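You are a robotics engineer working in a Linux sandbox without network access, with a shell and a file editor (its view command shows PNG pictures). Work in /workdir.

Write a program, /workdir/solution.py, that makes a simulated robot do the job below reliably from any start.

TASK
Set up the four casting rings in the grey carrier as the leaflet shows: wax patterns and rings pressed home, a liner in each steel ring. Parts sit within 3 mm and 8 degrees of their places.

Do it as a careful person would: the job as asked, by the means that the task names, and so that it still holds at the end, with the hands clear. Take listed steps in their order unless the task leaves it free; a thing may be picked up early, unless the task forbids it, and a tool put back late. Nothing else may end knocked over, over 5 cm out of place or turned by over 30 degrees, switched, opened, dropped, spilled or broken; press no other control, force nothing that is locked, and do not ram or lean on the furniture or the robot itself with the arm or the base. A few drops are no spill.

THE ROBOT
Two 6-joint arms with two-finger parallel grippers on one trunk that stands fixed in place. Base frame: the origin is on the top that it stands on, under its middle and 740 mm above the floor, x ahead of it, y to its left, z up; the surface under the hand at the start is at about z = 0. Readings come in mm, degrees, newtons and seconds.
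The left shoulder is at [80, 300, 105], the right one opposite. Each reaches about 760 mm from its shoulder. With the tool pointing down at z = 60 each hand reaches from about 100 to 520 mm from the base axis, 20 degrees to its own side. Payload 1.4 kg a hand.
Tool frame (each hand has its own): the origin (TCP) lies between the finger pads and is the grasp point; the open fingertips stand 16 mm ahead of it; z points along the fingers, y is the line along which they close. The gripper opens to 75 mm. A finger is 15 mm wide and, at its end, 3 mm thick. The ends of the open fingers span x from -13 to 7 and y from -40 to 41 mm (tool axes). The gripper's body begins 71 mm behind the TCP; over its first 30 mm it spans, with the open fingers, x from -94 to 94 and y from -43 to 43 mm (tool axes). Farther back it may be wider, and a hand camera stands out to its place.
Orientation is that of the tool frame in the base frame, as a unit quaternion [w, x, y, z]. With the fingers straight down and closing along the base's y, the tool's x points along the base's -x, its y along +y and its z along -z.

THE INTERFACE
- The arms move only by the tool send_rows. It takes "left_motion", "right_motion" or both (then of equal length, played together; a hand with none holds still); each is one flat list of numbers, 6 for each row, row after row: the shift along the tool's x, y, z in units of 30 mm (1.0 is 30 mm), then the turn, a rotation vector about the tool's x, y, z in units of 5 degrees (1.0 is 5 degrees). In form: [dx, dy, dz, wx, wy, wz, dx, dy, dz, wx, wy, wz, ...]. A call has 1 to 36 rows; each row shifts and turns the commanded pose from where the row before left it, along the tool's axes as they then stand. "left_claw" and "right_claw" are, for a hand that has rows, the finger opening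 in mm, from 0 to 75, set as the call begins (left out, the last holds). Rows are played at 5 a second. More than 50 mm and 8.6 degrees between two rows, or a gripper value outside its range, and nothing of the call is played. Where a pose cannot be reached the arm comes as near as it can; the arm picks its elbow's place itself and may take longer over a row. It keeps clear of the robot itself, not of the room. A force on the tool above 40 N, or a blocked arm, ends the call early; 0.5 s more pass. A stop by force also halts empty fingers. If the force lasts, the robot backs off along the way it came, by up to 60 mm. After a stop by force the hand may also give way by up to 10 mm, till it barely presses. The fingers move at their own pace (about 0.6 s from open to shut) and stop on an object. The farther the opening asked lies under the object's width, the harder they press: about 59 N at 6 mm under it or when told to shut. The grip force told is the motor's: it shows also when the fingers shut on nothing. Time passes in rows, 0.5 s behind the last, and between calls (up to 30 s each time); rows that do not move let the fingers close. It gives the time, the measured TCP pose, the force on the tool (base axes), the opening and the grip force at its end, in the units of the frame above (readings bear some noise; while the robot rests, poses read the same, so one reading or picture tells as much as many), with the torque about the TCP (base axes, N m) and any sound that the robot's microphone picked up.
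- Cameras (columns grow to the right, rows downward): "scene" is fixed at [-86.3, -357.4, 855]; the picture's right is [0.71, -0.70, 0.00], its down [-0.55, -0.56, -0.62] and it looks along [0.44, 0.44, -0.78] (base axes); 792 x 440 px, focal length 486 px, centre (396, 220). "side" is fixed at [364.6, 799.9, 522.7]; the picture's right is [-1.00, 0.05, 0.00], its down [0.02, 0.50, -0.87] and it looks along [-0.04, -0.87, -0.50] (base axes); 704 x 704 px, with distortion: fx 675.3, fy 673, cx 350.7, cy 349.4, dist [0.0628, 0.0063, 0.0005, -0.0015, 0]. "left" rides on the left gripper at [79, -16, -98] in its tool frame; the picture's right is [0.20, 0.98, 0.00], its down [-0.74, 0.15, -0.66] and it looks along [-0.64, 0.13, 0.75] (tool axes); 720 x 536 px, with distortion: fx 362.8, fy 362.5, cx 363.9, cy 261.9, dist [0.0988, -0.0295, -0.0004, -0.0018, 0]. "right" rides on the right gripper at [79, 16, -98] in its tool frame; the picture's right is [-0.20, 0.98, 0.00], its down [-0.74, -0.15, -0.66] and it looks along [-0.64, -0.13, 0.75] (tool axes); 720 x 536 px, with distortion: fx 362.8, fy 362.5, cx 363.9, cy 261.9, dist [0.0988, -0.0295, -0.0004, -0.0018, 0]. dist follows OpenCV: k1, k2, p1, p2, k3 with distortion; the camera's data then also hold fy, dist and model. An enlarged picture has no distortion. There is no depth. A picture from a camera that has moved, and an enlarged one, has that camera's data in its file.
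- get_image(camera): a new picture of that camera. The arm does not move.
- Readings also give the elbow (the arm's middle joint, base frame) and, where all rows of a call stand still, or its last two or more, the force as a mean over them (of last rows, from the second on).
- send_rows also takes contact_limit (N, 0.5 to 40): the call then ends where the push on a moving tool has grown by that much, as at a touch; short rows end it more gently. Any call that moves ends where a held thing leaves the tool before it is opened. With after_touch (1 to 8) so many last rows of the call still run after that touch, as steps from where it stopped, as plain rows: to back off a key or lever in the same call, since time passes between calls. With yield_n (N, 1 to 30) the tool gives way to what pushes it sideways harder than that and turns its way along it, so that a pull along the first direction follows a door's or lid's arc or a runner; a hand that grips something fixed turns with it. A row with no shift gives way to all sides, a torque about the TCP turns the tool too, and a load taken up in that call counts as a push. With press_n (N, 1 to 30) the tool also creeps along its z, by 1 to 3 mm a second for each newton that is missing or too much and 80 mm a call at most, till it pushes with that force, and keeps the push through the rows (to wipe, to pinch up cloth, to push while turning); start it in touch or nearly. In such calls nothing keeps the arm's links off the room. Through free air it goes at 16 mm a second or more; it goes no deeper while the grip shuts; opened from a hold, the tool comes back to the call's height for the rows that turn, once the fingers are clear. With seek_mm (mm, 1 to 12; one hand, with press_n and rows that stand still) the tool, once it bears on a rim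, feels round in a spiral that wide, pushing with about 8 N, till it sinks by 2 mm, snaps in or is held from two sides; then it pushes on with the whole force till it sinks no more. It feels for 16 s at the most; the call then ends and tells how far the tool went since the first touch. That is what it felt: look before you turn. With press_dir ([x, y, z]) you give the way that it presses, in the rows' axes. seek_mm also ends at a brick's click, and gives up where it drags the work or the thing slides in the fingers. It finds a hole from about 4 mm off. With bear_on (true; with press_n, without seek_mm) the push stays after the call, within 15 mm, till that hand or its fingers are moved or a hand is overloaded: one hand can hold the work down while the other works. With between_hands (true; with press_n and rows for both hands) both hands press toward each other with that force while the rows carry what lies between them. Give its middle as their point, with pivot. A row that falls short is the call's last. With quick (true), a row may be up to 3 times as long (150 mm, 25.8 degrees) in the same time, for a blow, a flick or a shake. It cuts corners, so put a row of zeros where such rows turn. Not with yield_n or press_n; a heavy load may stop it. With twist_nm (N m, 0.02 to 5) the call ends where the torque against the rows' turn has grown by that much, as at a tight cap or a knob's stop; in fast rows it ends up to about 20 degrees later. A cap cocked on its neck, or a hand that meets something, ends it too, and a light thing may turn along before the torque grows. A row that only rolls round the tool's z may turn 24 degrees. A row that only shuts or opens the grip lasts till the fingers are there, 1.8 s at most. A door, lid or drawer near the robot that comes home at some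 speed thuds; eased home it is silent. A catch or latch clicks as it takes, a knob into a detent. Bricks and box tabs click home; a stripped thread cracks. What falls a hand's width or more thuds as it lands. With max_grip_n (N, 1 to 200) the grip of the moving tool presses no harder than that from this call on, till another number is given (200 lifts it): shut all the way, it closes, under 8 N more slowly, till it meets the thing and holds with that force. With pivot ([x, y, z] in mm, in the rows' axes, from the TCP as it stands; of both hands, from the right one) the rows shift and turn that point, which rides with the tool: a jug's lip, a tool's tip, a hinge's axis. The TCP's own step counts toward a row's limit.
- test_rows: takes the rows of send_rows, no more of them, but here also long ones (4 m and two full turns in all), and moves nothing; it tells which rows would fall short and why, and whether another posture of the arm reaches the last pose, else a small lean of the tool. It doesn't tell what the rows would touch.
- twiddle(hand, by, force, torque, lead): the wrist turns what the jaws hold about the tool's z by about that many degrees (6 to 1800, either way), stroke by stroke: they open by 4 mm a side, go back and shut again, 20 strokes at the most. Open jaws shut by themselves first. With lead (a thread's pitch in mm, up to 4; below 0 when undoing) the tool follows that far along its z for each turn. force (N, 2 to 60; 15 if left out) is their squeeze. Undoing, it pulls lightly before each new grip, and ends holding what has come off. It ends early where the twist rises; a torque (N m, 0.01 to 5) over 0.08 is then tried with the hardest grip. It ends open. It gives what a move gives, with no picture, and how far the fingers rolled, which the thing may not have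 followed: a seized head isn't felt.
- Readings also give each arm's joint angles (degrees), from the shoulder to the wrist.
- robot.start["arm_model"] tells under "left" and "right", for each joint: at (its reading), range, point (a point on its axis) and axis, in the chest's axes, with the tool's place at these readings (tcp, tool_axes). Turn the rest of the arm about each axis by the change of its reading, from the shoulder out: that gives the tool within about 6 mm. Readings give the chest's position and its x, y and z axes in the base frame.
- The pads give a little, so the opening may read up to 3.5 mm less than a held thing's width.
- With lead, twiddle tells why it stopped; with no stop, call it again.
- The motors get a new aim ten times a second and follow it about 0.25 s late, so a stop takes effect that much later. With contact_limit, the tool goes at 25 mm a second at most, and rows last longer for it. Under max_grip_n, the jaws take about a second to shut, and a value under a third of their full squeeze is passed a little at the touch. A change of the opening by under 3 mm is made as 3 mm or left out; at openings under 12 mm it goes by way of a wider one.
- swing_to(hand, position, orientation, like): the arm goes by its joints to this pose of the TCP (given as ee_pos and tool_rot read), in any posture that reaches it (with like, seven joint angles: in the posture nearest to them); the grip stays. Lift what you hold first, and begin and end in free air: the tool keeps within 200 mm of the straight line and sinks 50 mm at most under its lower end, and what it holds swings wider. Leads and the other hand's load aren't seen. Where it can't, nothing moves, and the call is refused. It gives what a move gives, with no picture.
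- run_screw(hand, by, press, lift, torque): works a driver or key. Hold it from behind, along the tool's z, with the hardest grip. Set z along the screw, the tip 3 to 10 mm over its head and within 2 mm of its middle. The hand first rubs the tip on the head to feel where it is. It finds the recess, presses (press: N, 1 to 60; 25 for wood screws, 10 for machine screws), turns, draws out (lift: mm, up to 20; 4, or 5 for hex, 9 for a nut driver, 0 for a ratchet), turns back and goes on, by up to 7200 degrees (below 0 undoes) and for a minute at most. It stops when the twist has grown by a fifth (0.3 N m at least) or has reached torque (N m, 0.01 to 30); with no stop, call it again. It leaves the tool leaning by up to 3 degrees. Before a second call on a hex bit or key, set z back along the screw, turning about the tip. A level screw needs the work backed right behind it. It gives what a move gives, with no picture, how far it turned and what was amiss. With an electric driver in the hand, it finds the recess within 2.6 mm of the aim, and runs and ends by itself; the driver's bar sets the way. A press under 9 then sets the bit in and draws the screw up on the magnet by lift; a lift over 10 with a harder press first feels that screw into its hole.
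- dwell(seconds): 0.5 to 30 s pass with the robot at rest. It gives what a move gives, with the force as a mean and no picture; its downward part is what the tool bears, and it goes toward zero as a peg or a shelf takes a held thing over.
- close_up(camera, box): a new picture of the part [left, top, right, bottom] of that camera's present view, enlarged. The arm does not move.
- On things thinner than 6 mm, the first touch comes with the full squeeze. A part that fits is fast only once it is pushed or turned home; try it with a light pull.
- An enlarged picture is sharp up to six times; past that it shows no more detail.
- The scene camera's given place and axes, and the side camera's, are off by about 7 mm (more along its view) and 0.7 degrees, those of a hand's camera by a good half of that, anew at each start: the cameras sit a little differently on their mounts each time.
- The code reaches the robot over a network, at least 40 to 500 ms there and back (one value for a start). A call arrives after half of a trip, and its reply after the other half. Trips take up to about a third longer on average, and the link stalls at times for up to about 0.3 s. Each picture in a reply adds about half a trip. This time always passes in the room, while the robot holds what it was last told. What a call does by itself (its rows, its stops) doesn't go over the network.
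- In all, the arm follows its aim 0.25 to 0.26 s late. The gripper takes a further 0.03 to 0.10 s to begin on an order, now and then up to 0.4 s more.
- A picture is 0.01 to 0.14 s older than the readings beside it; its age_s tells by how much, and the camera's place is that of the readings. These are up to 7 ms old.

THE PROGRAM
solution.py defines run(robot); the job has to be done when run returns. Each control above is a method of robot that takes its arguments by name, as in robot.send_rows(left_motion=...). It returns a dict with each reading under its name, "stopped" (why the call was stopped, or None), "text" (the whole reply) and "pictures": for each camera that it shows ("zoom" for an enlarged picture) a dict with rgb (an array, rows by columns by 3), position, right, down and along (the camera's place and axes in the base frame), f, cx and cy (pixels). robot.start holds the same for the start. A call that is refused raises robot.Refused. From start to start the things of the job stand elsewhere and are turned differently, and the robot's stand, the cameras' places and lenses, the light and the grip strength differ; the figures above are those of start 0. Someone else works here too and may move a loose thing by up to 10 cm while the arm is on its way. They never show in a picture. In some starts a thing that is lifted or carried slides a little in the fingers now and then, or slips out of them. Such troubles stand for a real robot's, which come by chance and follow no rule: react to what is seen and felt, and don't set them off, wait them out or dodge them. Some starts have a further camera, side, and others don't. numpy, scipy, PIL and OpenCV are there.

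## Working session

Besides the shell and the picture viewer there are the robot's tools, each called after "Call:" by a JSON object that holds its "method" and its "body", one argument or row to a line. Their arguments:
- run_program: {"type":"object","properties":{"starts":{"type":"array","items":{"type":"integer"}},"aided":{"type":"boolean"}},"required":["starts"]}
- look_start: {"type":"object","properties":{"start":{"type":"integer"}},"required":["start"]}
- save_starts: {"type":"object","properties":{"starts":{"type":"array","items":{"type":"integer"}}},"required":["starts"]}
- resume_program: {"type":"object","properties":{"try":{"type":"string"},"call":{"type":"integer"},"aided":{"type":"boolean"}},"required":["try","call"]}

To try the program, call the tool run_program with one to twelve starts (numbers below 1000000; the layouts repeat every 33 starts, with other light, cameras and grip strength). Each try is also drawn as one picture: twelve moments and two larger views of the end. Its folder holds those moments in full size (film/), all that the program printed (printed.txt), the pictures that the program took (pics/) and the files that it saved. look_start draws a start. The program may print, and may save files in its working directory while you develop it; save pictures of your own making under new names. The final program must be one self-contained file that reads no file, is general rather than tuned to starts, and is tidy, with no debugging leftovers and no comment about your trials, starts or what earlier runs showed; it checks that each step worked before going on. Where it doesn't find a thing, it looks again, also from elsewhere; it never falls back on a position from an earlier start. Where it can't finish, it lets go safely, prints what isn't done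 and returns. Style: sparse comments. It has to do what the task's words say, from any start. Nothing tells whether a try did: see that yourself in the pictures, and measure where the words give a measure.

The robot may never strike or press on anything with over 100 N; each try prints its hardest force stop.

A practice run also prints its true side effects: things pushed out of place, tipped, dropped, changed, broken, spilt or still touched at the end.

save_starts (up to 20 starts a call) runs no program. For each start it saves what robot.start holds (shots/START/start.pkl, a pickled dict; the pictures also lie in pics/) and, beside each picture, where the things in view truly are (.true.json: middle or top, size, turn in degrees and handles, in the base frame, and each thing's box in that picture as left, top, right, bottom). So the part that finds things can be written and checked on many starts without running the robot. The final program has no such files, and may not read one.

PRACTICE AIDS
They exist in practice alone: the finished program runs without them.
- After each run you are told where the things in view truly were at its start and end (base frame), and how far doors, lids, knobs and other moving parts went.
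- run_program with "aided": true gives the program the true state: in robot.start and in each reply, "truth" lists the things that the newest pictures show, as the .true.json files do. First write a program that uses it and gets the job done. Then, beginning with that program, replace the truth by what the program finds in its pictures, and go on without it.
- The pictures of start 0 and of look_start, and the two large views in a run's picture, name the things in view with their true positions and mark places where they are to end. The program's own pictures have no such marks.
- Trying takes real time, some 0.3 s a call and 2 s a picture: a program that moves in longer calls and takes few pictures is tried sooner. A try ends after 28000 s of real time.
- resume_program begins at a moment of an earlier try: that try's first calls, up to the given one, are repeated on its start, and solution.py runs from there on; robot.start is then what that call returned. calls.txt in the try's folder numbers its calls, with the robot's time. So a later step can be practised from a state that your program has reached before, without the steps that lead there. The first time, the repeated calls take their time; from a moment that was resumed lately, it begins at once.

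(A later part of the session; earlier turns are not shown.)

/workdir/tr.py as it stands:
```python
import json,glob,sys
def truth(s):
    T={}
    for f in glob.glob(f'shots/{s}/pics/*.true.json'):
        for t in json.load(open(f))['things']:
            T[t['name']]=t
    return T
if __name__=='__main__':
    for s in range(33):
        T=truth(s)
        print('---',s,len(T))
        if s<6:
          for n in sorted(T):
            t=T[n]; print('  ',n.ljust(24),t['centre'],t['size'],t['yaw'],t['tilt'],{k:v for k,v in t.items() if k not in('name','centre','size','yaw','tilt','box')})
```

View /workdir/m1.png

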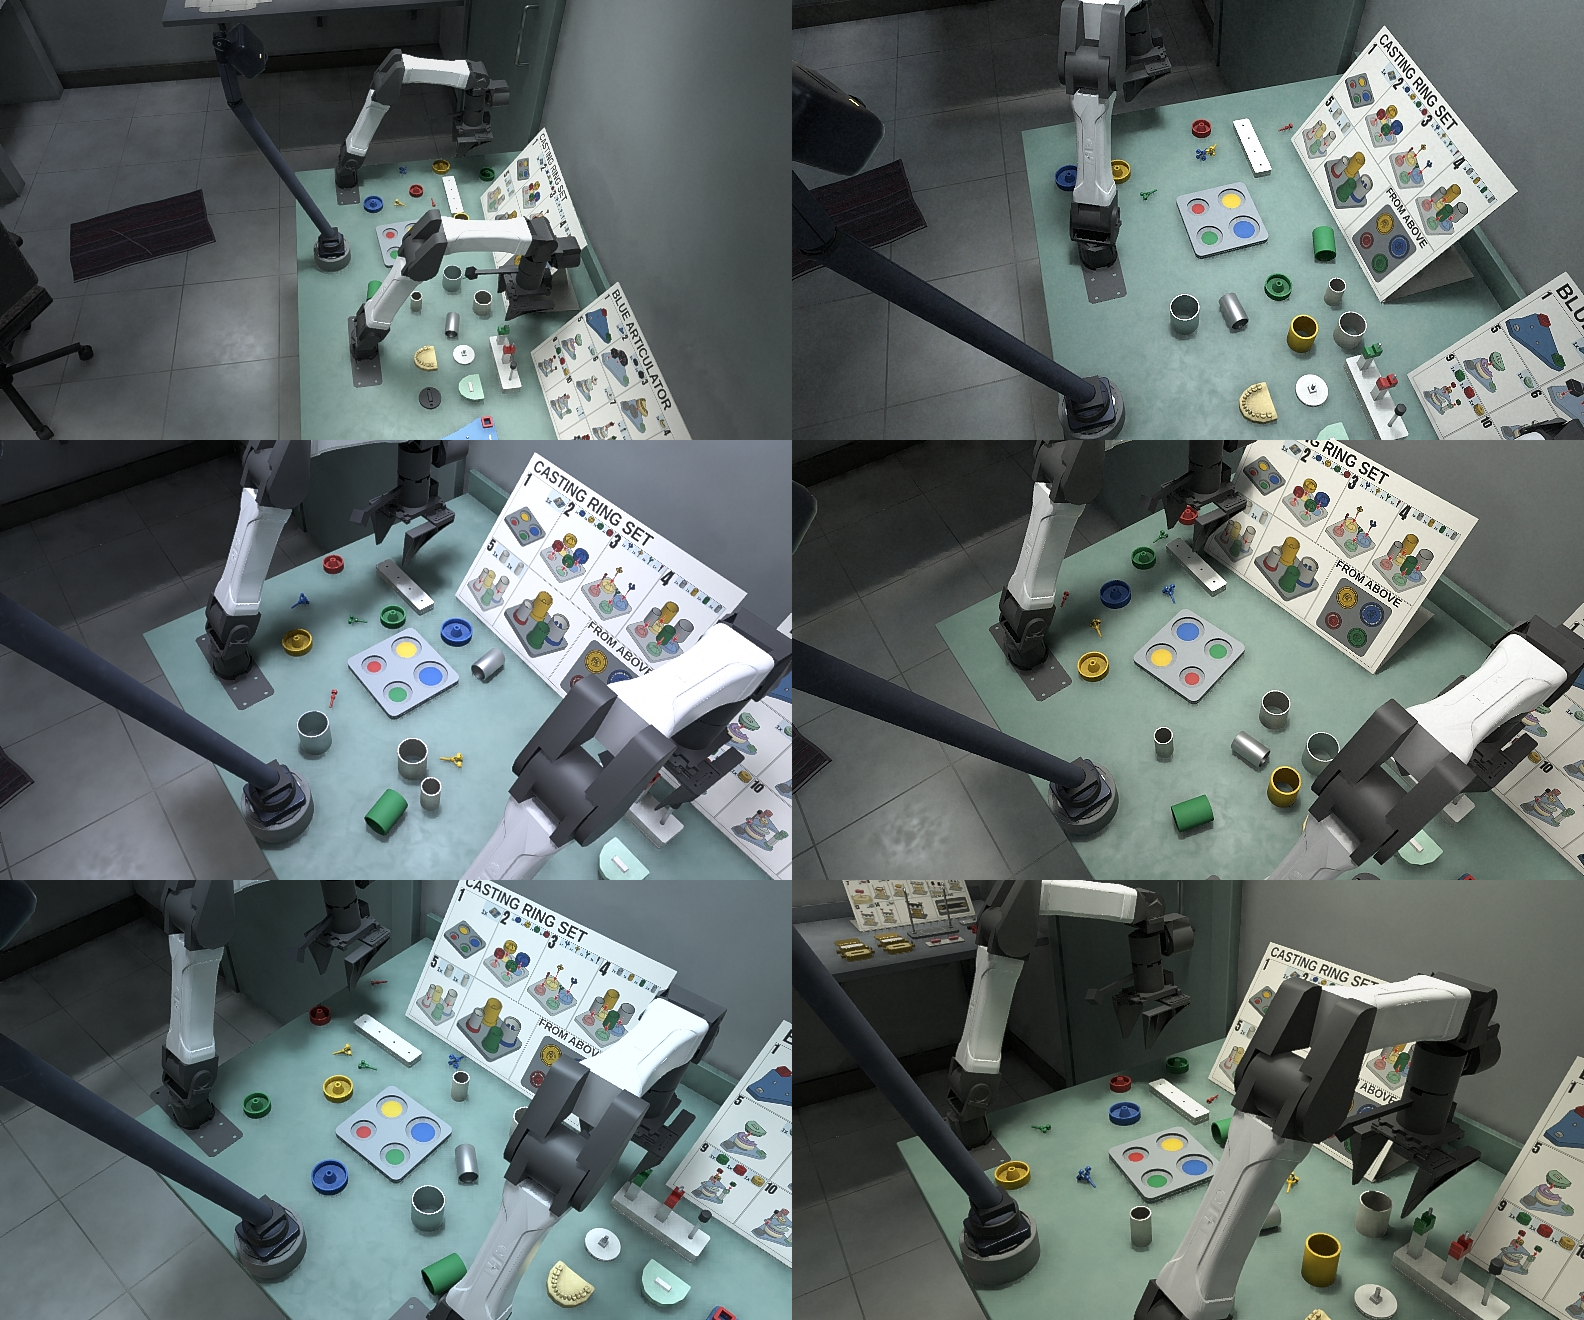

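```bash
cd /workdir; python3 -c "
from tr import *
import pickle,numpy as np
names=['ring carrier']+[c+' sprue base' for c in ('red','green','yellow','blue')]+[c+' wax pattern' for c in ('red','green','yellow','blue')]+['small steel ring','green silicone ring','yellow silicone ring','large steel ring','small ring liner','large ring liner']
for s in range(33):
    T=truth(s)
    d=pickle.load(open(f'shots/{s}/start.pkl','rb'))
    print(s,' '.join('%d,%d%s'%(T[n]['centre'][0],T[n]['centre'][1],('L' if T[n]['tilt']>45 else '')) if n in T else '??' for n in names), 'cy',T['ring carrier']['yaw'])
for s in range(33):
    d=pickle.load(open(f'shots/{s}/start.pkl','rb'))
    p=d['pictures']
    print(s,list(p),p['scene']['position'],p['scene']['f'],p['scene']['rgb'].shape,p['left']['f'],p['left']['rgb'].shape,d['left_ee_pos'],d['right_ee_pos'],d['arm_model']['left']['point'][0], p['side']['position'] if 'side' in p else '')
"
```

```text
0 255,19 139,183 348,161 270,302 249,145 361,310L 554,286L 409,51L 440,285L 183,-115L 385,-84L 207,-226 403,-268 411,-13 410,-181 cy -95.0
1 207,21 268,222 499,265 362,318 132,183 311,172L 361,-117L 215,179L 246,328L 285,-269L 103,-150L 371,50 310,-135 205,-193 372,-221 cy -85.0
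2 306,318 335,567 362,145 133,489 34,498 517,526L 185,420L 344,507L 321,500L 267,115L 474,205L 363,39 181,124 449,101 444,25 cy -88.0
3 299,110 342,422 359,228 178,274 434,128 168,131L 301,262L 260,-78L 230,366L 428,32L 125,-99L 409,-151 104,74 193,-115 205,-51 cy -90.0
4 289,123 499,412 355,366 138,202 258,319 174,372L 416,399L 189,271L 344,255L 254,-87L 117,-117L 250,-169 332,-162 148,1 327,-59 cy 14.0
5 276,19 379,331 146,233 273,158 138,28 540,325L 353,163L 343,226L 485,54L 310,-115L 142,-216L 349,-225 199,-130 422,-3 432,-139 cy -89.0
6 295,39 367,306 508,306 76,151 317,206 491,160L 171,260L 426,-122L 171,74L 324,-159L 432,38L 328,-274 183,-234 171,-82 457,-256 cy -95.0
7 299,10 137,17 336,146 212,247 229,-146 199,-58L 394,-26L 450,68L 372,314L 367,-202L 216,-258L 322,-118 138,-67 398,-268 455,-115 cy -90.0
8 318,108 310,287 141,-1 160,394 302,397 440,152L 425,385L 73,170L 165,170L 252,-77L 434,-98L 158,-194 153,78 488,105 332,-104 cy 179.0
9 217,33 499,376 339,379 243,306 188,207 408,35L 446,173L 353,292L 282,281L 279,-141L 390,-56L 530,-170 320,190 437,83 144,-178 cy 152.0
10 270,192 347,316 505,510 292,498 164,360 387,130L 435,538L 228,408L 376,253L 462,171L 154,66L 257,-33 47,119 264,53 406,-51 cy -94.0
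11 299,10 463,311 340,159 187,300 347,245 404,15L 156,154L 141,-2L 158,47L 379,-134L 295,-164L 383,-268 196,-215 445,-35 143,-92 cy -90.0
12 348,11 243,232 290,149 159,230 216,145 523,272L 349,-117L 439,-92L 373,144L 412,-195L 200,36L 296,-257 199,-70 289,-124 221,-186 cy -179.0
13 299,10 279,143 281,207 520,262 172,133 438,-46L 152,-13L 346,324L 284,290L 239,-260L 199,-129L 434,23 118,-150 367,-158 352,-251 cy -90.0
14 252,186 333,412 327,317 123,447 416,553 ?? 265,494L 234,445L 596,463L 78,89L 408,-17L 435,173 298,-47 281,64 383,77 cy -88.0
15 243,4 260,136 296,294 147,202 90,51 353,319L 450,309L 559,293L 355,215L 241,-146L 426,-105L 354,-200 422,-18 230,-234 526,-257 cy 76.0
16 299,210 173,362 108,476 418,546 159,74 534,492L 315,410L 178,199L 250,437L 306,-70L 432,168L 162,-57 430,57 320,81 375,-68 cy -90.0
17 286,63 187,284 231,202 285,361 105,164 316,265L 487,86L 382,441L 527,347L 132,-1L 100,-134L 348,-172 267,-98 460,20 462,-164 cy -77.0
18 289,2 288,265 495,276 311,133 142,104 327,338L 130,229L 416,79L 423,343L 142,-175L 248,-152L 430,-21 369,-270 446,-92 421,-186 cy 179.0
19 299,10 203,201 331,249 271,161 100,66 221,109L 524,298L 443,-65L 137,-22L 325,-182L 177,-291L 252,-187 460,43 186,-182 145,-111 cy -90.0
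20 300,104 326,325 441,70 200,390 107,158 337,-51L 199,156L 436,146L 312,224L 488,-150L 239,268L 431,-54 113,39 245,-117 135,-137 cy -93.0
21 303,67 67,110 369,315 186,292 326,222 247,-108L 559,308L 202,148L 465,282L 345,-98L 441,-151L 28,-94 247,-210 176,50 426,-253 cy -174.0
22 289,340 105,481 229,575 359,469 257,495 409,365L 413,565L 322,578L 334,582L 367,70L 315,198L 529,75 410,206 211,49 98,101 cy -97.0
23 226,20 358,247 576,263 197,277 302,159 275,244L 353,-46L 449,-35L 407,19L 220,-285L 192,-117L 406,-152 157,182 442,-261 317,-113 cy 3.0
24 302,219 354,360 354,526 88,472 188,389 164,263L 533,517L 257,116L 245,501L 423,-21L 430,257L 307,-15 119,99 101,-39 430,110 cy -94.0
25 256,449 385,720 151,596 320,604 285,702 214,607L 424,653L 138,670L 438,564L 301,215L 304,298L 442,277 190,180 169,295 477,139 cy -109.0
26 259,-16 282,108 498,345 184,364 190,151 246,299L 311,199L 334,310L 298,354L 245,-167L 395,-37L 425,81 105,-108 131,-181 418,-142 cy -178.0
27 217,5 290,279 172,181 401,327 328,171 437,-43L 462,159L 386,21L 424,-98L 246,-126L 376,-52L 330,-277 327,-183 468,-234 80,-149 cy -93.0
28 299,210 242,364 434,525 103,436 260,474 177,198L 381,100L 531,418L 473,300L 299,-30L 431,255L 277,69 356,368 457,-23 113,93 cy -90.0
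29 249,10 271,196 423,312 261,286 111,163 420,-47L 411,40L 343,30L 269,-145L 155,-273L 160,-133L 263,-230 389,-117 100,61 470,-288 cy -90.0
30 249,260 274,478 301,387 -1,484 193,424 378,314L ?? 412,450L 260,580L 379,216L 302,34L 228,108 161,-12 297,122 383,-2 cy -90.0
31 248,28 252,227 94,125 437,25 336,253 389,248L 489,290L 161,225L 460,256L 150,-222L 341,166L 305,-142 435,-64 241,-217 492,-230 cy -91.0
32 274,50 352,313 334,182 248,226 138,192 439,-22L 451,122L 380,366L 259,336L 158,-166L 448,74L 477,-118 371,-128 385,-209 250,-98 cy -91.0
0 ['scene', 'right', 'left', 'side'] [ -86.3 -357.4  855. ] 486.2 (440, 792, 3) 362.8 (536, 720, 3) [400.6, 291.4, 116.7] [398.9, -292.2, 122.8] [60.0, 300.0, -40.9] [364.6 799.9 522.7]
1 ['scene', 'right', 'left', 'side'] [   58.5 -1073.1  1301.4] 604.4 (440, 792, 3) 362.8 (536, 720, 3) [399.8, 292.6, 116.2] [399.3, -292.4, 122.9] [60.0, 300.0, -40.9] [-195.8 -978.5  620.2]
2 ['scene', 'right', 'left', 'side'] [  61.6 -347.8  951.5] 604.4 (440, 792, 3) 362.8 (536, 720, 3) [188.1, 631.6, 108.8] [400.6, -293.2, 122.5] [60.0, 300.0, -40.9] [-637.7 -747.4  473.9]
3 ['scene', 'right', 'left', 'side'] [ -60.3 -416.7  818.3] 589.4 (440, 792, 3) 362.8 (536, 720, 3) [399.7, 291.7, 115.2] [399.3, -291.9, 122.6] [60.0, 300.0, -40.9] [ 205.1 -765.6  318.5]
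4 ['scene', 'right', 'left', 'side'] [ -60.8 -349.6  873.3] 585.7 (440, 792, 3) 362.8 (536, 720, 3) [399.5, 291.8, 108.3] [399.7, -292.6, 122.6] [60.0, 300.0, -40.9] [ 487.6 1202.7  633.3]
5 ['scene', 'right', 'left', 'side'] [-167.5 -426.7  854.1] 604.4 (440, 792, 3) 362.8 (536, 720, 3) [396.4, 292.2, 124.4] [399.3, -293.2, 124.9] [60.0, 300.0, -40.9] [308.6 926.4 310.6]
6 ['scene', 'right', 'left', 'side'] [-150.9 -632.8  613.9] 597.5 (440, 792, 3) 362.8 (536, 720, 3) [399.3, 292.5, 112.0] [400.3, -292.6, 122.1] [60.0, 300.0, -40.9] [-586.9  835.8  567.2]
7 ['scene', 'right', 'left', 'side'] [-398.1 1114.2 1044.9] 604.4 (440, 792, 3) 362.8 (536, 720, 3) [398.9, 293.0, 120.5] [401.0, -292.0, 122.3] [60.0, 300.0, -40.9] [ 136.9 -729.2  415.7]
8 ['scene', 'right', 'left', 'side'] [  17.7 -394.4  888. ] 548.6 (440, 792, 3) 362.8 (536, 720, 3) [399.9, 292.6, 115.7] [399.6, -293.0, 123.4] [60.0, 300.0, -40.9] [-721.3 1307.6  651.2]
9 ['scene', 'right', 'left', 'side'] [-229.5 -357.7  816.8] 551.6 (440, 792, 3) 362.8 (536, 720, 3) [399.6, 292.8, 115.4] [398.5, -291.8, 122.7] [60.0, 300.0, -40.9] [-937.1 -916.6  798.6]
10 ['scene', 'right', 'left', 'side'] [-223.8 -471.   631. ] 604.4 (440, 792, 3) 362.8 (536, 720, 3) [187.4, 627.3, 109.9] [398.6, -293.2, 124.7] [60.0, 300.0, -40.9] [ 563.1 1048.4  340.9]
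11 ['scene', 'right', 'left', 'side'] [-709.8 1063.7 1016.4] 604.4 (440, 792, 3) 362.8 (536, 720, 3) [400.3, 292.5, 115.7] [400.4, -291.5, 123.1] [60.0, 300.0, -40.9] [ 286.6 1192.7  494.3]
12 ['scene', 'right', 'left', 'side'] [331.8 586.1 820.1] 548.6 (440, 792, 3) 362.8 (536, 720, 3) [398.4, 293.0, 115.7] [399.4, -292.2, 122.8] [60.0, 300.0, -40.9] [   39.4 -1148.8   534. ]
13 ['scene', 'right', 'left', 'side'] [-480.5 -666.1 1432. ] 604.4 (440, 792, 3) 362.8 (536, 720, 3) [399.1, 292.2, 114.7] [400.1, -291.9, 122.5] [60.0, 300.0, -40.9] [ 264.5 -796.   383.1]
14 ['scene', 'right', 'left', 'side'] [-307.3 -306.5  675.2] 604.4 (440, 792, 3) 362.8 (536, 720, 3) [188.4, 628.7, 109.2] [398.0, -292.9, 123.4] [60.0, 300.0, -40.9] [-797.6 -920.5  801.7]
15 ['scene', 'right', 'left', 'side'] [419.  593.3 829.5] 479.5 (440, 792, 3) 362.8 (536, 720, 3) [399.8, 291.7, 119.6] [399.9, -293.0, 122.1] [60.0, 300.0, -40.9] [-303.1  580.6  501.7]
16 ['scene', 'right', 'left', 'side'] [-295.7 -380.  1241.1] 604.4 (440, 792, 3) 362.8 (536, 720, 3) [187.5, 630.1, 107.7] [399.9, -292.3, 122.1] [60.0, 300.0, -40.9] [-720.6 -603.7  651.2]
17 ['scene', 'right', 'left', 'side'] [ -53.1 -499.6  726.2] 594.8 (440, 792, 3) 362.8 (536, 720, 3) [399.7, 291.4, 107.4] [398.9, -292.2, 122.8] [60.0, 300.0, -40.9] [-354.2 -940.   357.7]
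18 ['scene', 'right', 'left', 'side'] [ -85.8 -382.7  864.4] 492.9 (440, 792, 3) 362.8 (536, 720, 3) [399.2, 292.4, 116.7] [399.9, -293.0, 122.8] [60.0, 300.0, -40.9] [278.4 836.1 458.3]
19 ['scene', 'right', 'left', 'side'] [-136.7 -470.1  864.5] 552.4 (440, 792, 3) 362.8 (536, 720, 3) [399.7, 291.8, 110.7] [400.9, -293.3, 122.3] [60.0, 300.0, -40.9] [-539.  1917.7  797.2]
20 ['scene', 'right', 'left', 'side'] [-195.1 -351.7  829.7] 522.6 (440, 792, 3) 362.8 (536, 720, 3) [399.3, 291.9, 115.0] [400.7, -292.6, 122.4] [60.0, 300.0, -40.9] [ 291.1 -780.3  354.1]
21 ['scene', 'right', 'left', 'side'] [-154.8 -741.5 1030.3] 604.4 (440, 792, 3) 362.8 (536, 720, 3) [395.6, 291.9, 123.0] [399.7, -293.2, 122.6] [60.0, 300.0, -40.9] [-877.  1064.   645.9]
22 ['scene', 'right', 'left', 'side'] [-130.7 -381.2  875.3] 604.4 (440, 792, 3) 362.8 (536, 720, 3) [188.2, 630.6, 109.2] [399.2, -292.8, 123.5] [60.0, 300.0, -40.9] [-723.9 1503.5  685.8]
23 ['scene', 'right', 'left', 'side'] [-321.7  865.8 1396.9] 604.4 (440, 792, 3) 362.8 (536, 720, 3) [398.6, 293.1, 108.3] [399.6, -293.4, 125.7] [60.0, 300.0, -40.9] [254.1 854.6 312.3]
24 ['scene', 'right', 'left', 'side'] [-276.2 -448.7 1133.7] 604.4 (440, 792, 3) 362.8 (536, 720, 3) [187.5, 630.4, 104.6] [398.9, -292.0, 122.7] [60.0, 300.0, -40.9] [-304.7 -432.7  534.5]
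25 ['scene', 'right', 'left', 'side'] [-737.5 -923.5 1097.9] 604.4 (440, 792, 3) 362.8 (536, 720, 3) [171.6, 636.7, 99.0] [398.8, -293.1, 122.6] [60.0, 300.0, -40.9] [-489.  -399.9  521.9]
26 ['scene', 'right', 'left', 'side'] [-593.4  984.7 1158.7] 604.4 (440, 792, 3) 362.8 (536, 720, 3) [398.9, 292.3, 114.7] [400.3, -293.4, 122.5] [60.0, 300.0, -40.9] [-431.5 1460.7  486.9]
27 ['scene', 'right', 'left', 'side'] [-263.9 -531.   717. ] 604.4 (440, 792, 3) 362.8 (536, 720, 3) [399.1, 292.4, 115.4] [401.0, -293.8, 122.9] [60.0, 300.0, -40.9] [-554.3 1472.   435.7]
28 ['scene', 'right', 'left', 'side'] [-143.  -470.5  804.9] 604.4 (440, 792, 3) 362.8 (536, 720, 3) [400.6, 292.6, 115.8] [399.0, -293.0, 122.8] [60.0, 300.0, -40.9] [-222.8 1299.5  492.3]
29 ['scene', 'right', 'left', 'side'] [-100.5  490.6  824.1] 604.4 (440, 792, 3) 362.8 (536, 720, 3) [399.9, 291.3, 115.0] [400.3, -292.5, 122.7] [60.0, 300.0, -40.9] [-367.5 -936.8  657.2]
30 ['scene', 'right', 'left', 'side'] [-155.  -330.4  858.4] 552.9 (440, 792, 3) 362.8 (536, 720, 3) [188.5, 628.7, 109.0] [400.6, -293.2, 123.2] [60.0, 300.0, -40.9] [-413.3 -838.9  623.3]
31 ['scene', 'right', 'left', 'side'] [-447.7 -696.1  980.6] 604.4 (440, 792, 3) 362.8 (536, 720, 3) [400.4, 291.1, 115.5] [399.2, -292.7, 122.6] [60.0, 300.0, -40.9] [-895.1 1109.9  735.6]
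32 ['scene', 'right', 'left', 'side'] [ -78.3 -449.2  791.6] 586.4 (440, 792, 3) 362.8 (536, 720, 3) [400.4, 292.2, 114.8] [399.3, -292.5, 122.6] [60.0, 300.0, -40.9] [ 51.1 865.2 338.9]
```

```bash
cd /workdir; cat > solution.py <<'E'
import numpy as np
from PIL import Image
def run(robot):
    r=robot.close_up(camera='scene',box=[490,10,740,270])
    print(r['text']); print({k:v for k,v in r['pictures']['zoom'].items() if k!='rgb'}, r['pictures']['zoom']['rgb'].shape)
    for b in ([540,40,660,130],[550,120,670,210],[490,90,610,200],[630,70,740,190],[600,160,730,310]):
        r=robot.close_up(camera='scene',box=b)
    print([a for a in dir(robot) if not a.startswith('_')])
E
```

```text
(no output)
```

Call:
{"method": "run_program", "body": {
  "starts": [2]
}}

```text
start 2: the program ran to its end; ended at 1 s after 6 calls; force stops 0; side effects: none; picture: runs/003_start2/film.png
truly, at the start (base frame, mm): ring carrier middle [306.0, 318.0, 7.0], turned -88.0 degrees; red sprue base middle [335.0, 567.0, 11.0], turned 34.0 degrees; small ring liner middle [449.0, 101.0, 25.0], turned 119.0 degrees; green sprue base middle [362.0, 145.0, 11.0], turned -135.0 degrees; yellow sprue base middle [133.0, 489.0, 11.0], turned -138.0 degrees; blue sprue base middle [34.0, 498.0, 11.0], turned 20.0 degrees; large ring liner middle [444.0, 25.0, 25.0], turned -19.0 degrees; red wax pattern middle [517.0, 526.0, 4.0], turned -94.0 degrees; small steel ring middle [267.0, 115.0, 17.0], turned -171.0 degrees; green wax pattern middle [185.0, 420.0, 4.0], turned -71.0 degrees; green silicone ring middle [474.0, 205.0, 20.0], turned -21.0 degrees; yellow wax pattern middle [344.0, 507.0, 6.0], turned 148.0 degrees; yellow silicone ring middle [363.0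, 39.0, 27.0], turned -5.0 degrees; blue wax pattern middle [321.0, 500.0, 7.0], turned -54.0 degrees; large steel ring middle [181.0, 124.0, 27.0], turned 170.0 degrees; articulator frame middle [307.0, -275.0, 11.0], turned -90.0 degrees
truly, at the end (base frame, mm): ring carrier middle [306.0, 318.0, 7.0], turned -88.0 degrees; red sprue base middle [335.0, 567.0, 11.0], turned 34.0 degrees; small ring liner middle [449.0, 101.0, 25.0], turned 119.0 degrees; green sprue base middle [362.0, 145.0, 11.0], turned -135.0 degrees; yellow sprue base middle [133.0, 489.0, 11.0], turned -138.0 degrees; blue sprue base middle [34.0, 498.0, 11.0], turned 20.0 degrees; large ring liner middle [444.0, 25.0, 25.0], turned -19.0 degrees; red wax pattern middle [517.0, 526.0, 4.0], turned -94.0 degrees; small steel ring middle [267.0, 115.0, 17.0], turned -171.0 degrees; green wax pattern middle [185.0, 420.0, 4.0], turned -71.0 degrees; green silicone ring middle [474.0, 205.0, 20.0], turned -21.0 degrees; yellow wax pattern middle [344.0, 507.0, 6.0], turned 148.0 degrees; yellow silicone ring middle [363.0, 39.0, 27.0], turned -5.0 degrees; blue wax pattern middle [321.0, 500.0, 7.0], turned -54.0 degrees; large steel ring middle [181.0, 124.0, 27.0], turned 170.0 degrees; articulator frame middle [307.0, -275.0, 11.0], turned -90.0 degrees
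1.69 times; it has an f, cx and cy of its own
{'position': array([  61.6, -347.8,  951.5]), 'right': array([ 0.9669, -0.2553,  0.    ]), 'down': array([-0.2017, -0.764 , -0.6129]), 'along': array([ 0.1565,  0.5926, -0.7902]), 'f': 1022.9, 'cx': 121.8, 'cy': 355.4, 'age_s': 0.058} (440, 792, 3)
['Refused', 'start']
```

```bash
cd /workdir; ls -R runs/003_start2 | head -50; cat runs/003_start2/calls.txt; python3 -c "
from PIL import Image
import glob
fs=sorted(glob.glob('runs/003_start2/pics/*zoom.png'))
print(fs)
ims=[Image.open(f) for f in fs]
W,H=ims[0].size
o=Image.new('RGB',(W*2,H*3))
for i,m in enumerate(ims): o.paste(m,((i%2)*W,(i//2)*H))
o.save('m1.png')
"
```

```text
runs/003_start2:
calls.txt
film
film.png
pics
printed.txt
solution.py

runs/003_start2/film:
00_0s.png
01_0s.png
02_0s.png
03_0s.png
04_0s.png
05_0s.png
06_1s.png
07_1s.png
08_1s.png
09_1s.png
10_1s.png
11_1s.png

runs/003_start2/pics:
000_left.json
000_left.png
000_right.json
000_right.png
000_scene.json
000_scene.png
000_side.json
000_side.png
001_zoom.json
001_zoom.png
002_zoom.json
002_zoom.png
003_zoom.json
003_zoom.png
004_zoom.json
004_zoom.png
005_zoom.json
005_zoom.png
006_zoom.json
006_zoom.png
1 0.1 s close_up
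2 0.2 s close_up
3 0.3 s close_up
4 0.4 s close_up
5 0.5 s close_up
6 0.7 s close_up
['runs/003_start2/pics/001_zoom.png', 'runs/003_start2/pics/002_zoom.png', 'runs/003_start2/pics/003_zoom.png', 'runs/003_start2/pics/004_zoom.png', 'runs/003_start2/pics/005_zoom.png', 'runs/003_start2/pics/006_zoom.png']
```

View /workdir/m1.png

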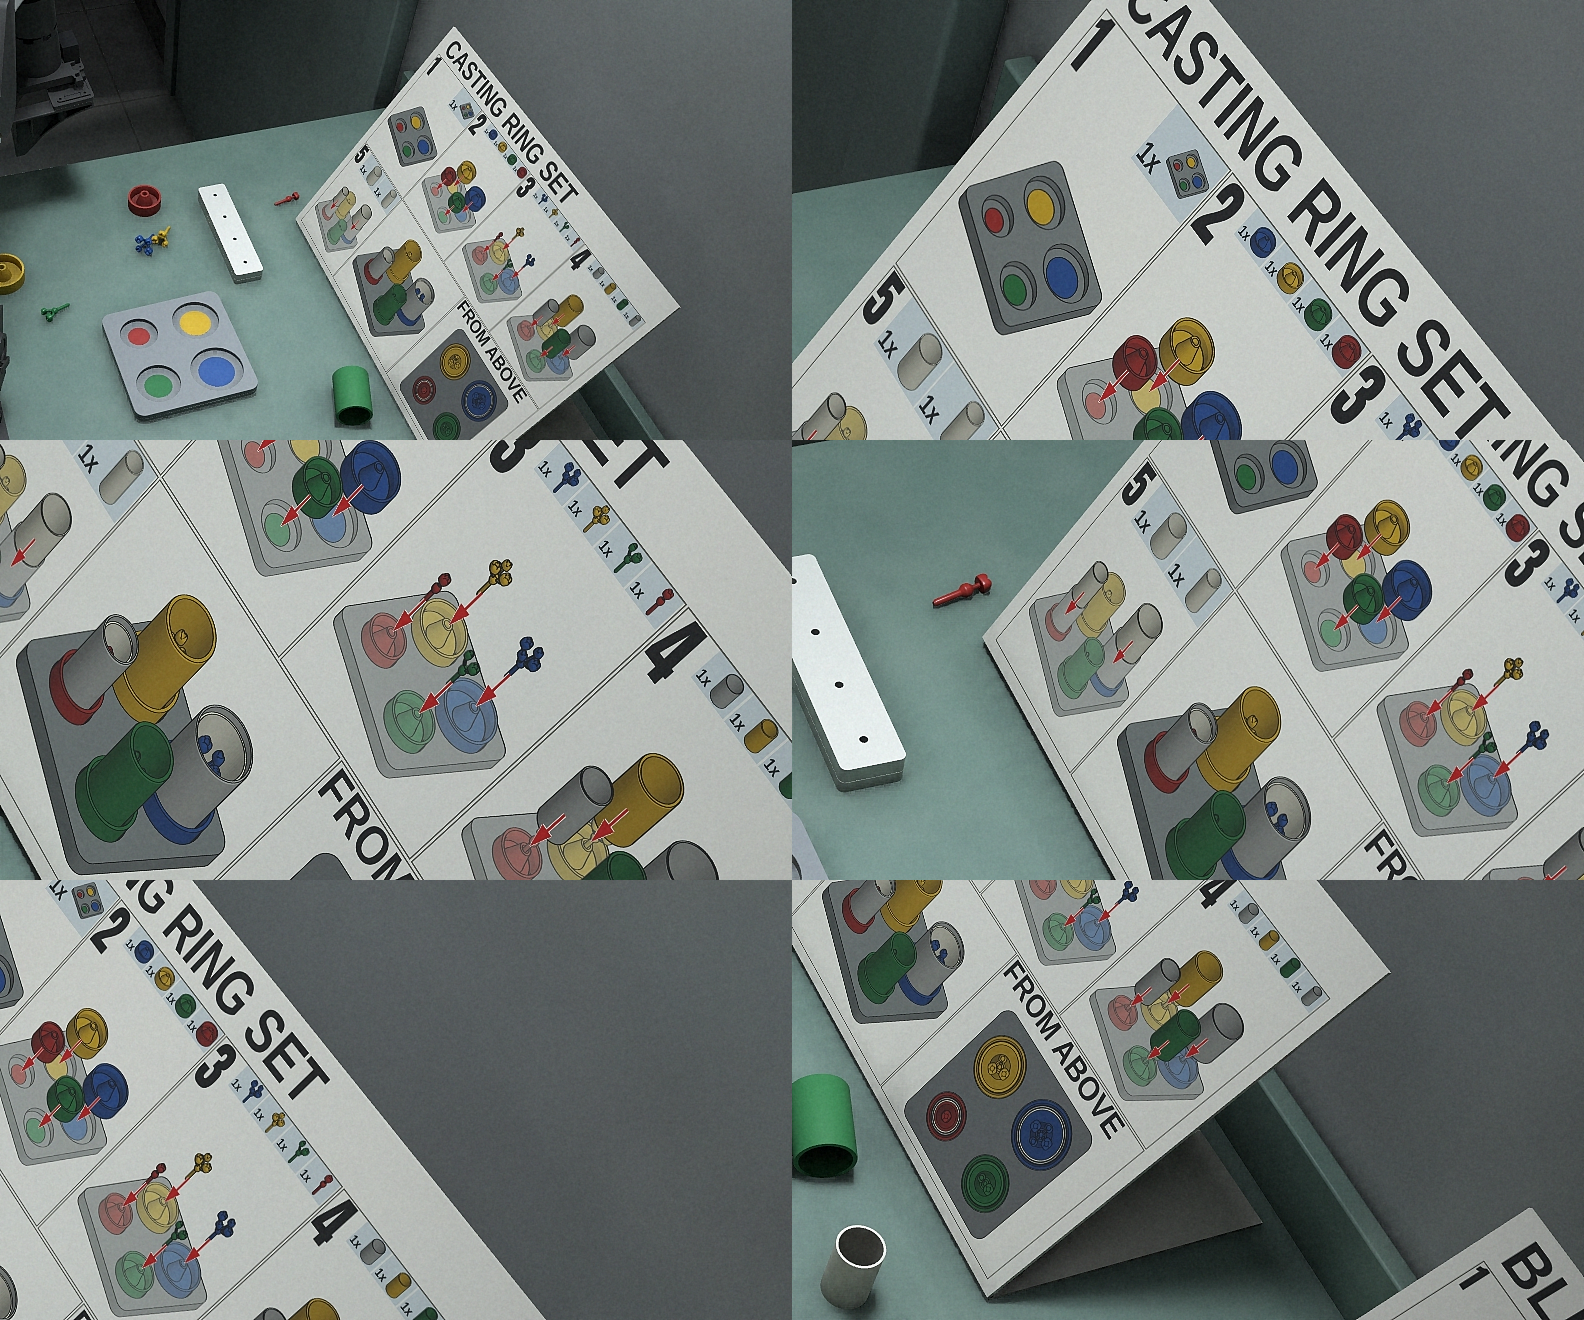

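View /workdir/runs/003_start2/film.png

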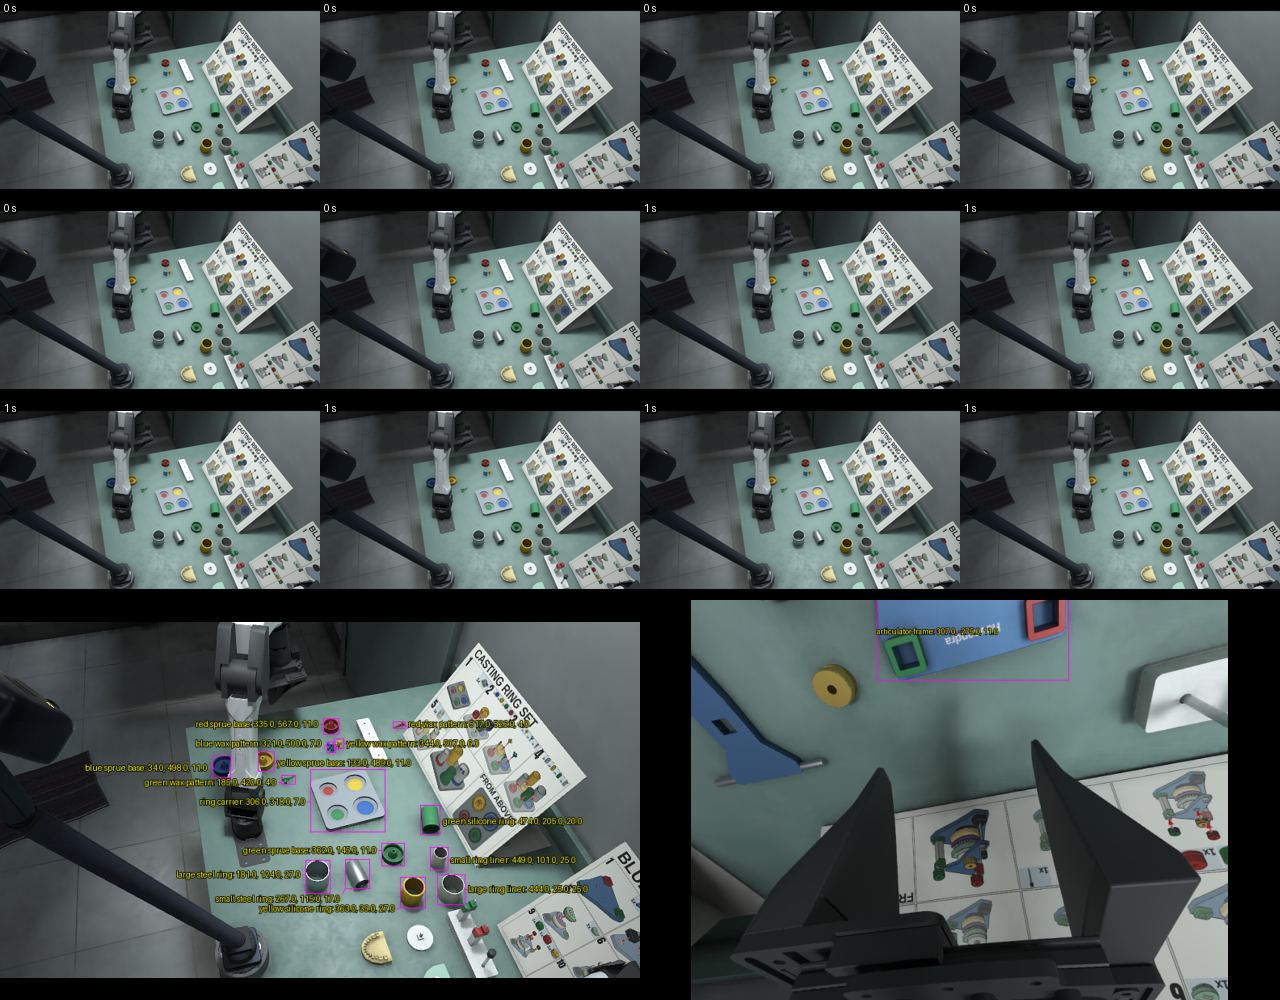

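```bash
cd /workdir; cat > solution.py <<'E'
import numpy as np, os, time
def run(robot):
    print(os.getcwd(), os.listdir('.'))
    t=time.time()
    r=robot.send_rows(left_motion=[0,0,-1,0,0,0]*3)
    print(time.time()-t, r['text'], list(r), list(r['pictures']))
    print({k:v for k,v in r.items() if k not in('pictures','text')})
    for i in range(3):
        t=time.time()
        r=robot.send_rows(left_motion=[0,0,0,0,0,0]*2)
        print(time.time()-t, r['clock'], r['left_ee_pos'], r['left_tool_rot'], r['left_joint angles'], r['left_ft_force'])
    for ax in (0,1,2):
      for sg in (1,-1):
        for i in range(12):
            row=[0]*6; row[ax]=sg/30*(-1 if ax==2 else 1)
            r=robot.send_rows(left_motion=row)
            print(ax,sg, r['clock'], r['left_ee_pos'], r['left_joint angles'], r['left_ft_force'])
    t=time.time()
    r=robot.get_image(camera='left'); print(time.time()-t, r['text'], list(r))
    t=time.time()
    r=robot.close_up(camera='left',box=[200,100,500,300]); print(time.time()-t, r['text'], list(r),{k:v for k,v in r['pictures']['zoom'].items() if k!='rgb'}, r['pictures']['zoom']['rgb'].shape)
    r=robot.test_rows(left_motion=[0,0,-1,0,0,0,10,0,0,0,0,0,-30,0,0,0,0,0]); print(r)
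    r=robot.dwell(seconds=1); print(r)
    print(robot.start.get('truth'))
E
```

```text
(no output)
```

Call:
{"method": "run_program", "body": {
  "starts": [0],
  "aided": true
}}

```text
start 0: the program ran to its end; ended at 62 s after 80 calls; force stops 0; side effects: none; picture: runs/004_start0/film.png
truly, at the start (base frame, mm): ring carrier middle [255.0, 19.0, 7.0], turned -95.0 degrees; red sprue base middle [139.0, 183.0, 11.0], turned 15.0 degrees; small ring liner middle [411.0, -13.0, 25.0], turned -34.0 degrees; green sprue base middle [348.0, 161.0, 11.0], turned -32.0 degrees; yellow sprue base middle [270.0, 302.0, 11.0], turned 79.0 degrees; blue sprue base middle [249.0, 145.0, 11.0], turned -90.0 degrees; large ring liner middle [410.0, -181.0, 25.0], turned -113.0 degrees; red wax pattern middle [361.0, 310.0, 4.0], turned -158.0 degrees; small steel ring middle [183.0, -115.0, 17.0], turned -75.0 degrees; green wax pattern middle [554.0, 286.0, 4.0], turned 41.0 degrees; green silicone ring middle [385.0, -84.0, 20.0], turned 52.0 degrees; yellow wax pattern middle [409.0, 51.0, 6.0], turned -55.0 degrees; yellow silicone ring middle [207.0, -226.0, 27.0], turned -127.0 degrees; blue wax pattern middle [440.0, 285.0, 7.0], turned 82.0 degrees; large steel ring middle [403.0, -268.0, 27.0], turned -160.0 degrees; green post middle [442.0, -338.0, 53.0], turned -90.0 degrees
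truly, at the end (base frame, mm): ring carrier middle [255.0, 19.0, 7.0], turned -95.0 degrees; red sprue base middle [139.0, 183.0, 11.0], turned 15.0 degrees; small ring liner middle [411.0, -13.0, 25.0], turned -34.0 degrees; green sprue base middle [348.0, 161.0, 11.0], turned -32.0 degrees; yellow sprue base middle [270.0, 302.0, 11.0], turned 79.0 degrees; blue sprue base middle [249.0, 145.0, 11.0], turned -90.0 degrees; large ring liner middle [410.0, -181.0, 25.0], turned -113.0 degrees; red wax pattern middle [361.0, 310.0, 4.0], turned -158.0 degrees; small steel ring middle [183.0, -115.0, 17.0], turned -75.0 degrees; green wax pattern middle [554.0, 286.0, 4.0], turned 41.0 degrees; green silicone ring middle [385.0, -84.0, 20.0], turned 52.0 degrees; yellow wax pattern middle [409.0, 51.0, 6.0], turned -55.0 degrees; yellow silicone ring middle [207.0, -226.0, 27.0], turned -127.0 degrees; blue wax pattern middle [440.0, 285.0, 7.0], turned 82.0 degrees; large steel ring middle [403.0, -268.0, 27.0], turned -160.0 degrees; green post middle [442.0, -338.0, 53.0], turned -90.0 degrees
0, 54.0], 'yaw': -160.0, 'tilt': 0, 'foot_top_z': [0.0, 54.0]}, {'name': 'green post', 'centre': [442.0, -338.0, 53.0], 'size': [14.0, 26.0, 94.0], 'yaw': -90.0, 'tilt': 0, 'foot_top_z': [6.0, 100.0]}], 'pictures': {}}
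[{'name': 'ring carrier', 'centre': [255.0, 19.0, 7.0], 'size': [150.0, 146.0, 14.0], 'yaw': -95.0, 'tilt': 0, 'foot_top_z': [0.0, 14.0]}, {'name': 'red sprue base', 'centre': [139.0, 183.0, 11.0], 'size': [43.0, 43.0, 22.0], 'yaw': 15.0, 'tilt': 0, 'foot_top_z': [0.0, 22.0]}, {'name': 'small ring liner', 'centre': [411.0, -13.0, 25.0], 'size': [29.0, 29.0, 50.0], 'yaw': -34.0, 'tilt': 0, 'foot_top_z': [0.0, 50.0]}, {'name': 'green sprue base', 'centre': [348.0, 161.0, 11.0], 'size': [49.0, 49.0, 22.0], 'yaw': -32.0, 'tilt': 0, 'foot_top_z': [0.0, 22.0]}, {'name': 'yellow sprue base', 'centre': [270.0, 302.0, 11.0], 'size': [54.0, 54.0, 22.0], 'yaw': 79.0, 'tilt': 0, 'foot_top_z': [0.0, 22.0]}, {'name': 'blue sprue base', 'centre': [249.0, 145.0, 11.0], 'size': [59.0, 59.0, 22.0], 'yaw': -90.0, 'tilt': 0, 'foot_top_z': [0.0, 22.0]}, {'name': 'large ring liner', 'centre': [410.0, -181.0, 25.0], 'size': [45.0, 45.0, 50.0], 'yaw': -113.0, 'tilt': 0, 'foot_top_z': [0.0, 50.0]}, {'name': 'red wax pattern', 'centre': [361.0, 310.0, 4.0], 'size': [9.0, 10.0, 36.0], 'yaw': -158.0, 'tilt': 87, 'foot_top_z': [-2.0, 10.0]}, {'name': 'small steel ring', 'centre': [183.0, -115.0, 17.0], 'size': [34.0, 34.0, 54.0], 'yaw': -75.0, 'tilt': 90, 'foot_top_z': [0.0, 34.0]}, {'name': 'green wax pattern', 'centre': [554.0, 286.0, 4.0], 'size': [20.0, 10.0, 36.0], 'yaw': 41.0, 'tilt': 87, 'foot_top_z': [-3.0, 11.0]}, {'name': 'green silicone ring', 'centre': [385.0, -84.0, 20.0], 'size': [40.0, 40.0, 54.0], 'yaw': 52.0, 'tilt': 90, 'foot_top_z': [0.0, 40.0]}, {'name': 'yellow wax pattern', 'centre': [409.0, 51.0, 6.0], 'size': [21.0, 22.0, 36.0], 'yaw': -55.0, 'tilt': 77, 'foot_top_z': [-12.0, 24.0]}, {'name': 'yellow silicone ring', 'centre': [207.0, -226.0, 27.0], 'size': [45.0, 45.0, 54.0],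 'yaw': -127.0, 'tilt': 0, 'foot_top_z': [0.0, 54.0]}, {'name': 'blue wax pattern', 'centre': [440.0, 285.0, 7.0], 'size': [28.0, 26.0, 36.0], 'yaw': 82.0, 'tilt': 72, 'foot_top_z': [-16.0, 30.0]}, {'name': 'large steel ring', 'centre': [403.0, -268.0, 27.0], 'size': [50.0, 50.0, 54.0], 'yaw': -160.0, 'tilt': 0, 'foot_top_z': [0.0, 54.0]}, {'name': 'green post', 'centre': [442.0, -338.0, 53.0], 'size': [14.0, 26.0, 94.0], 'yaw': -90.0, 'tilt': 0, 'foot_top_z': [6.0, 100.0]}]
```

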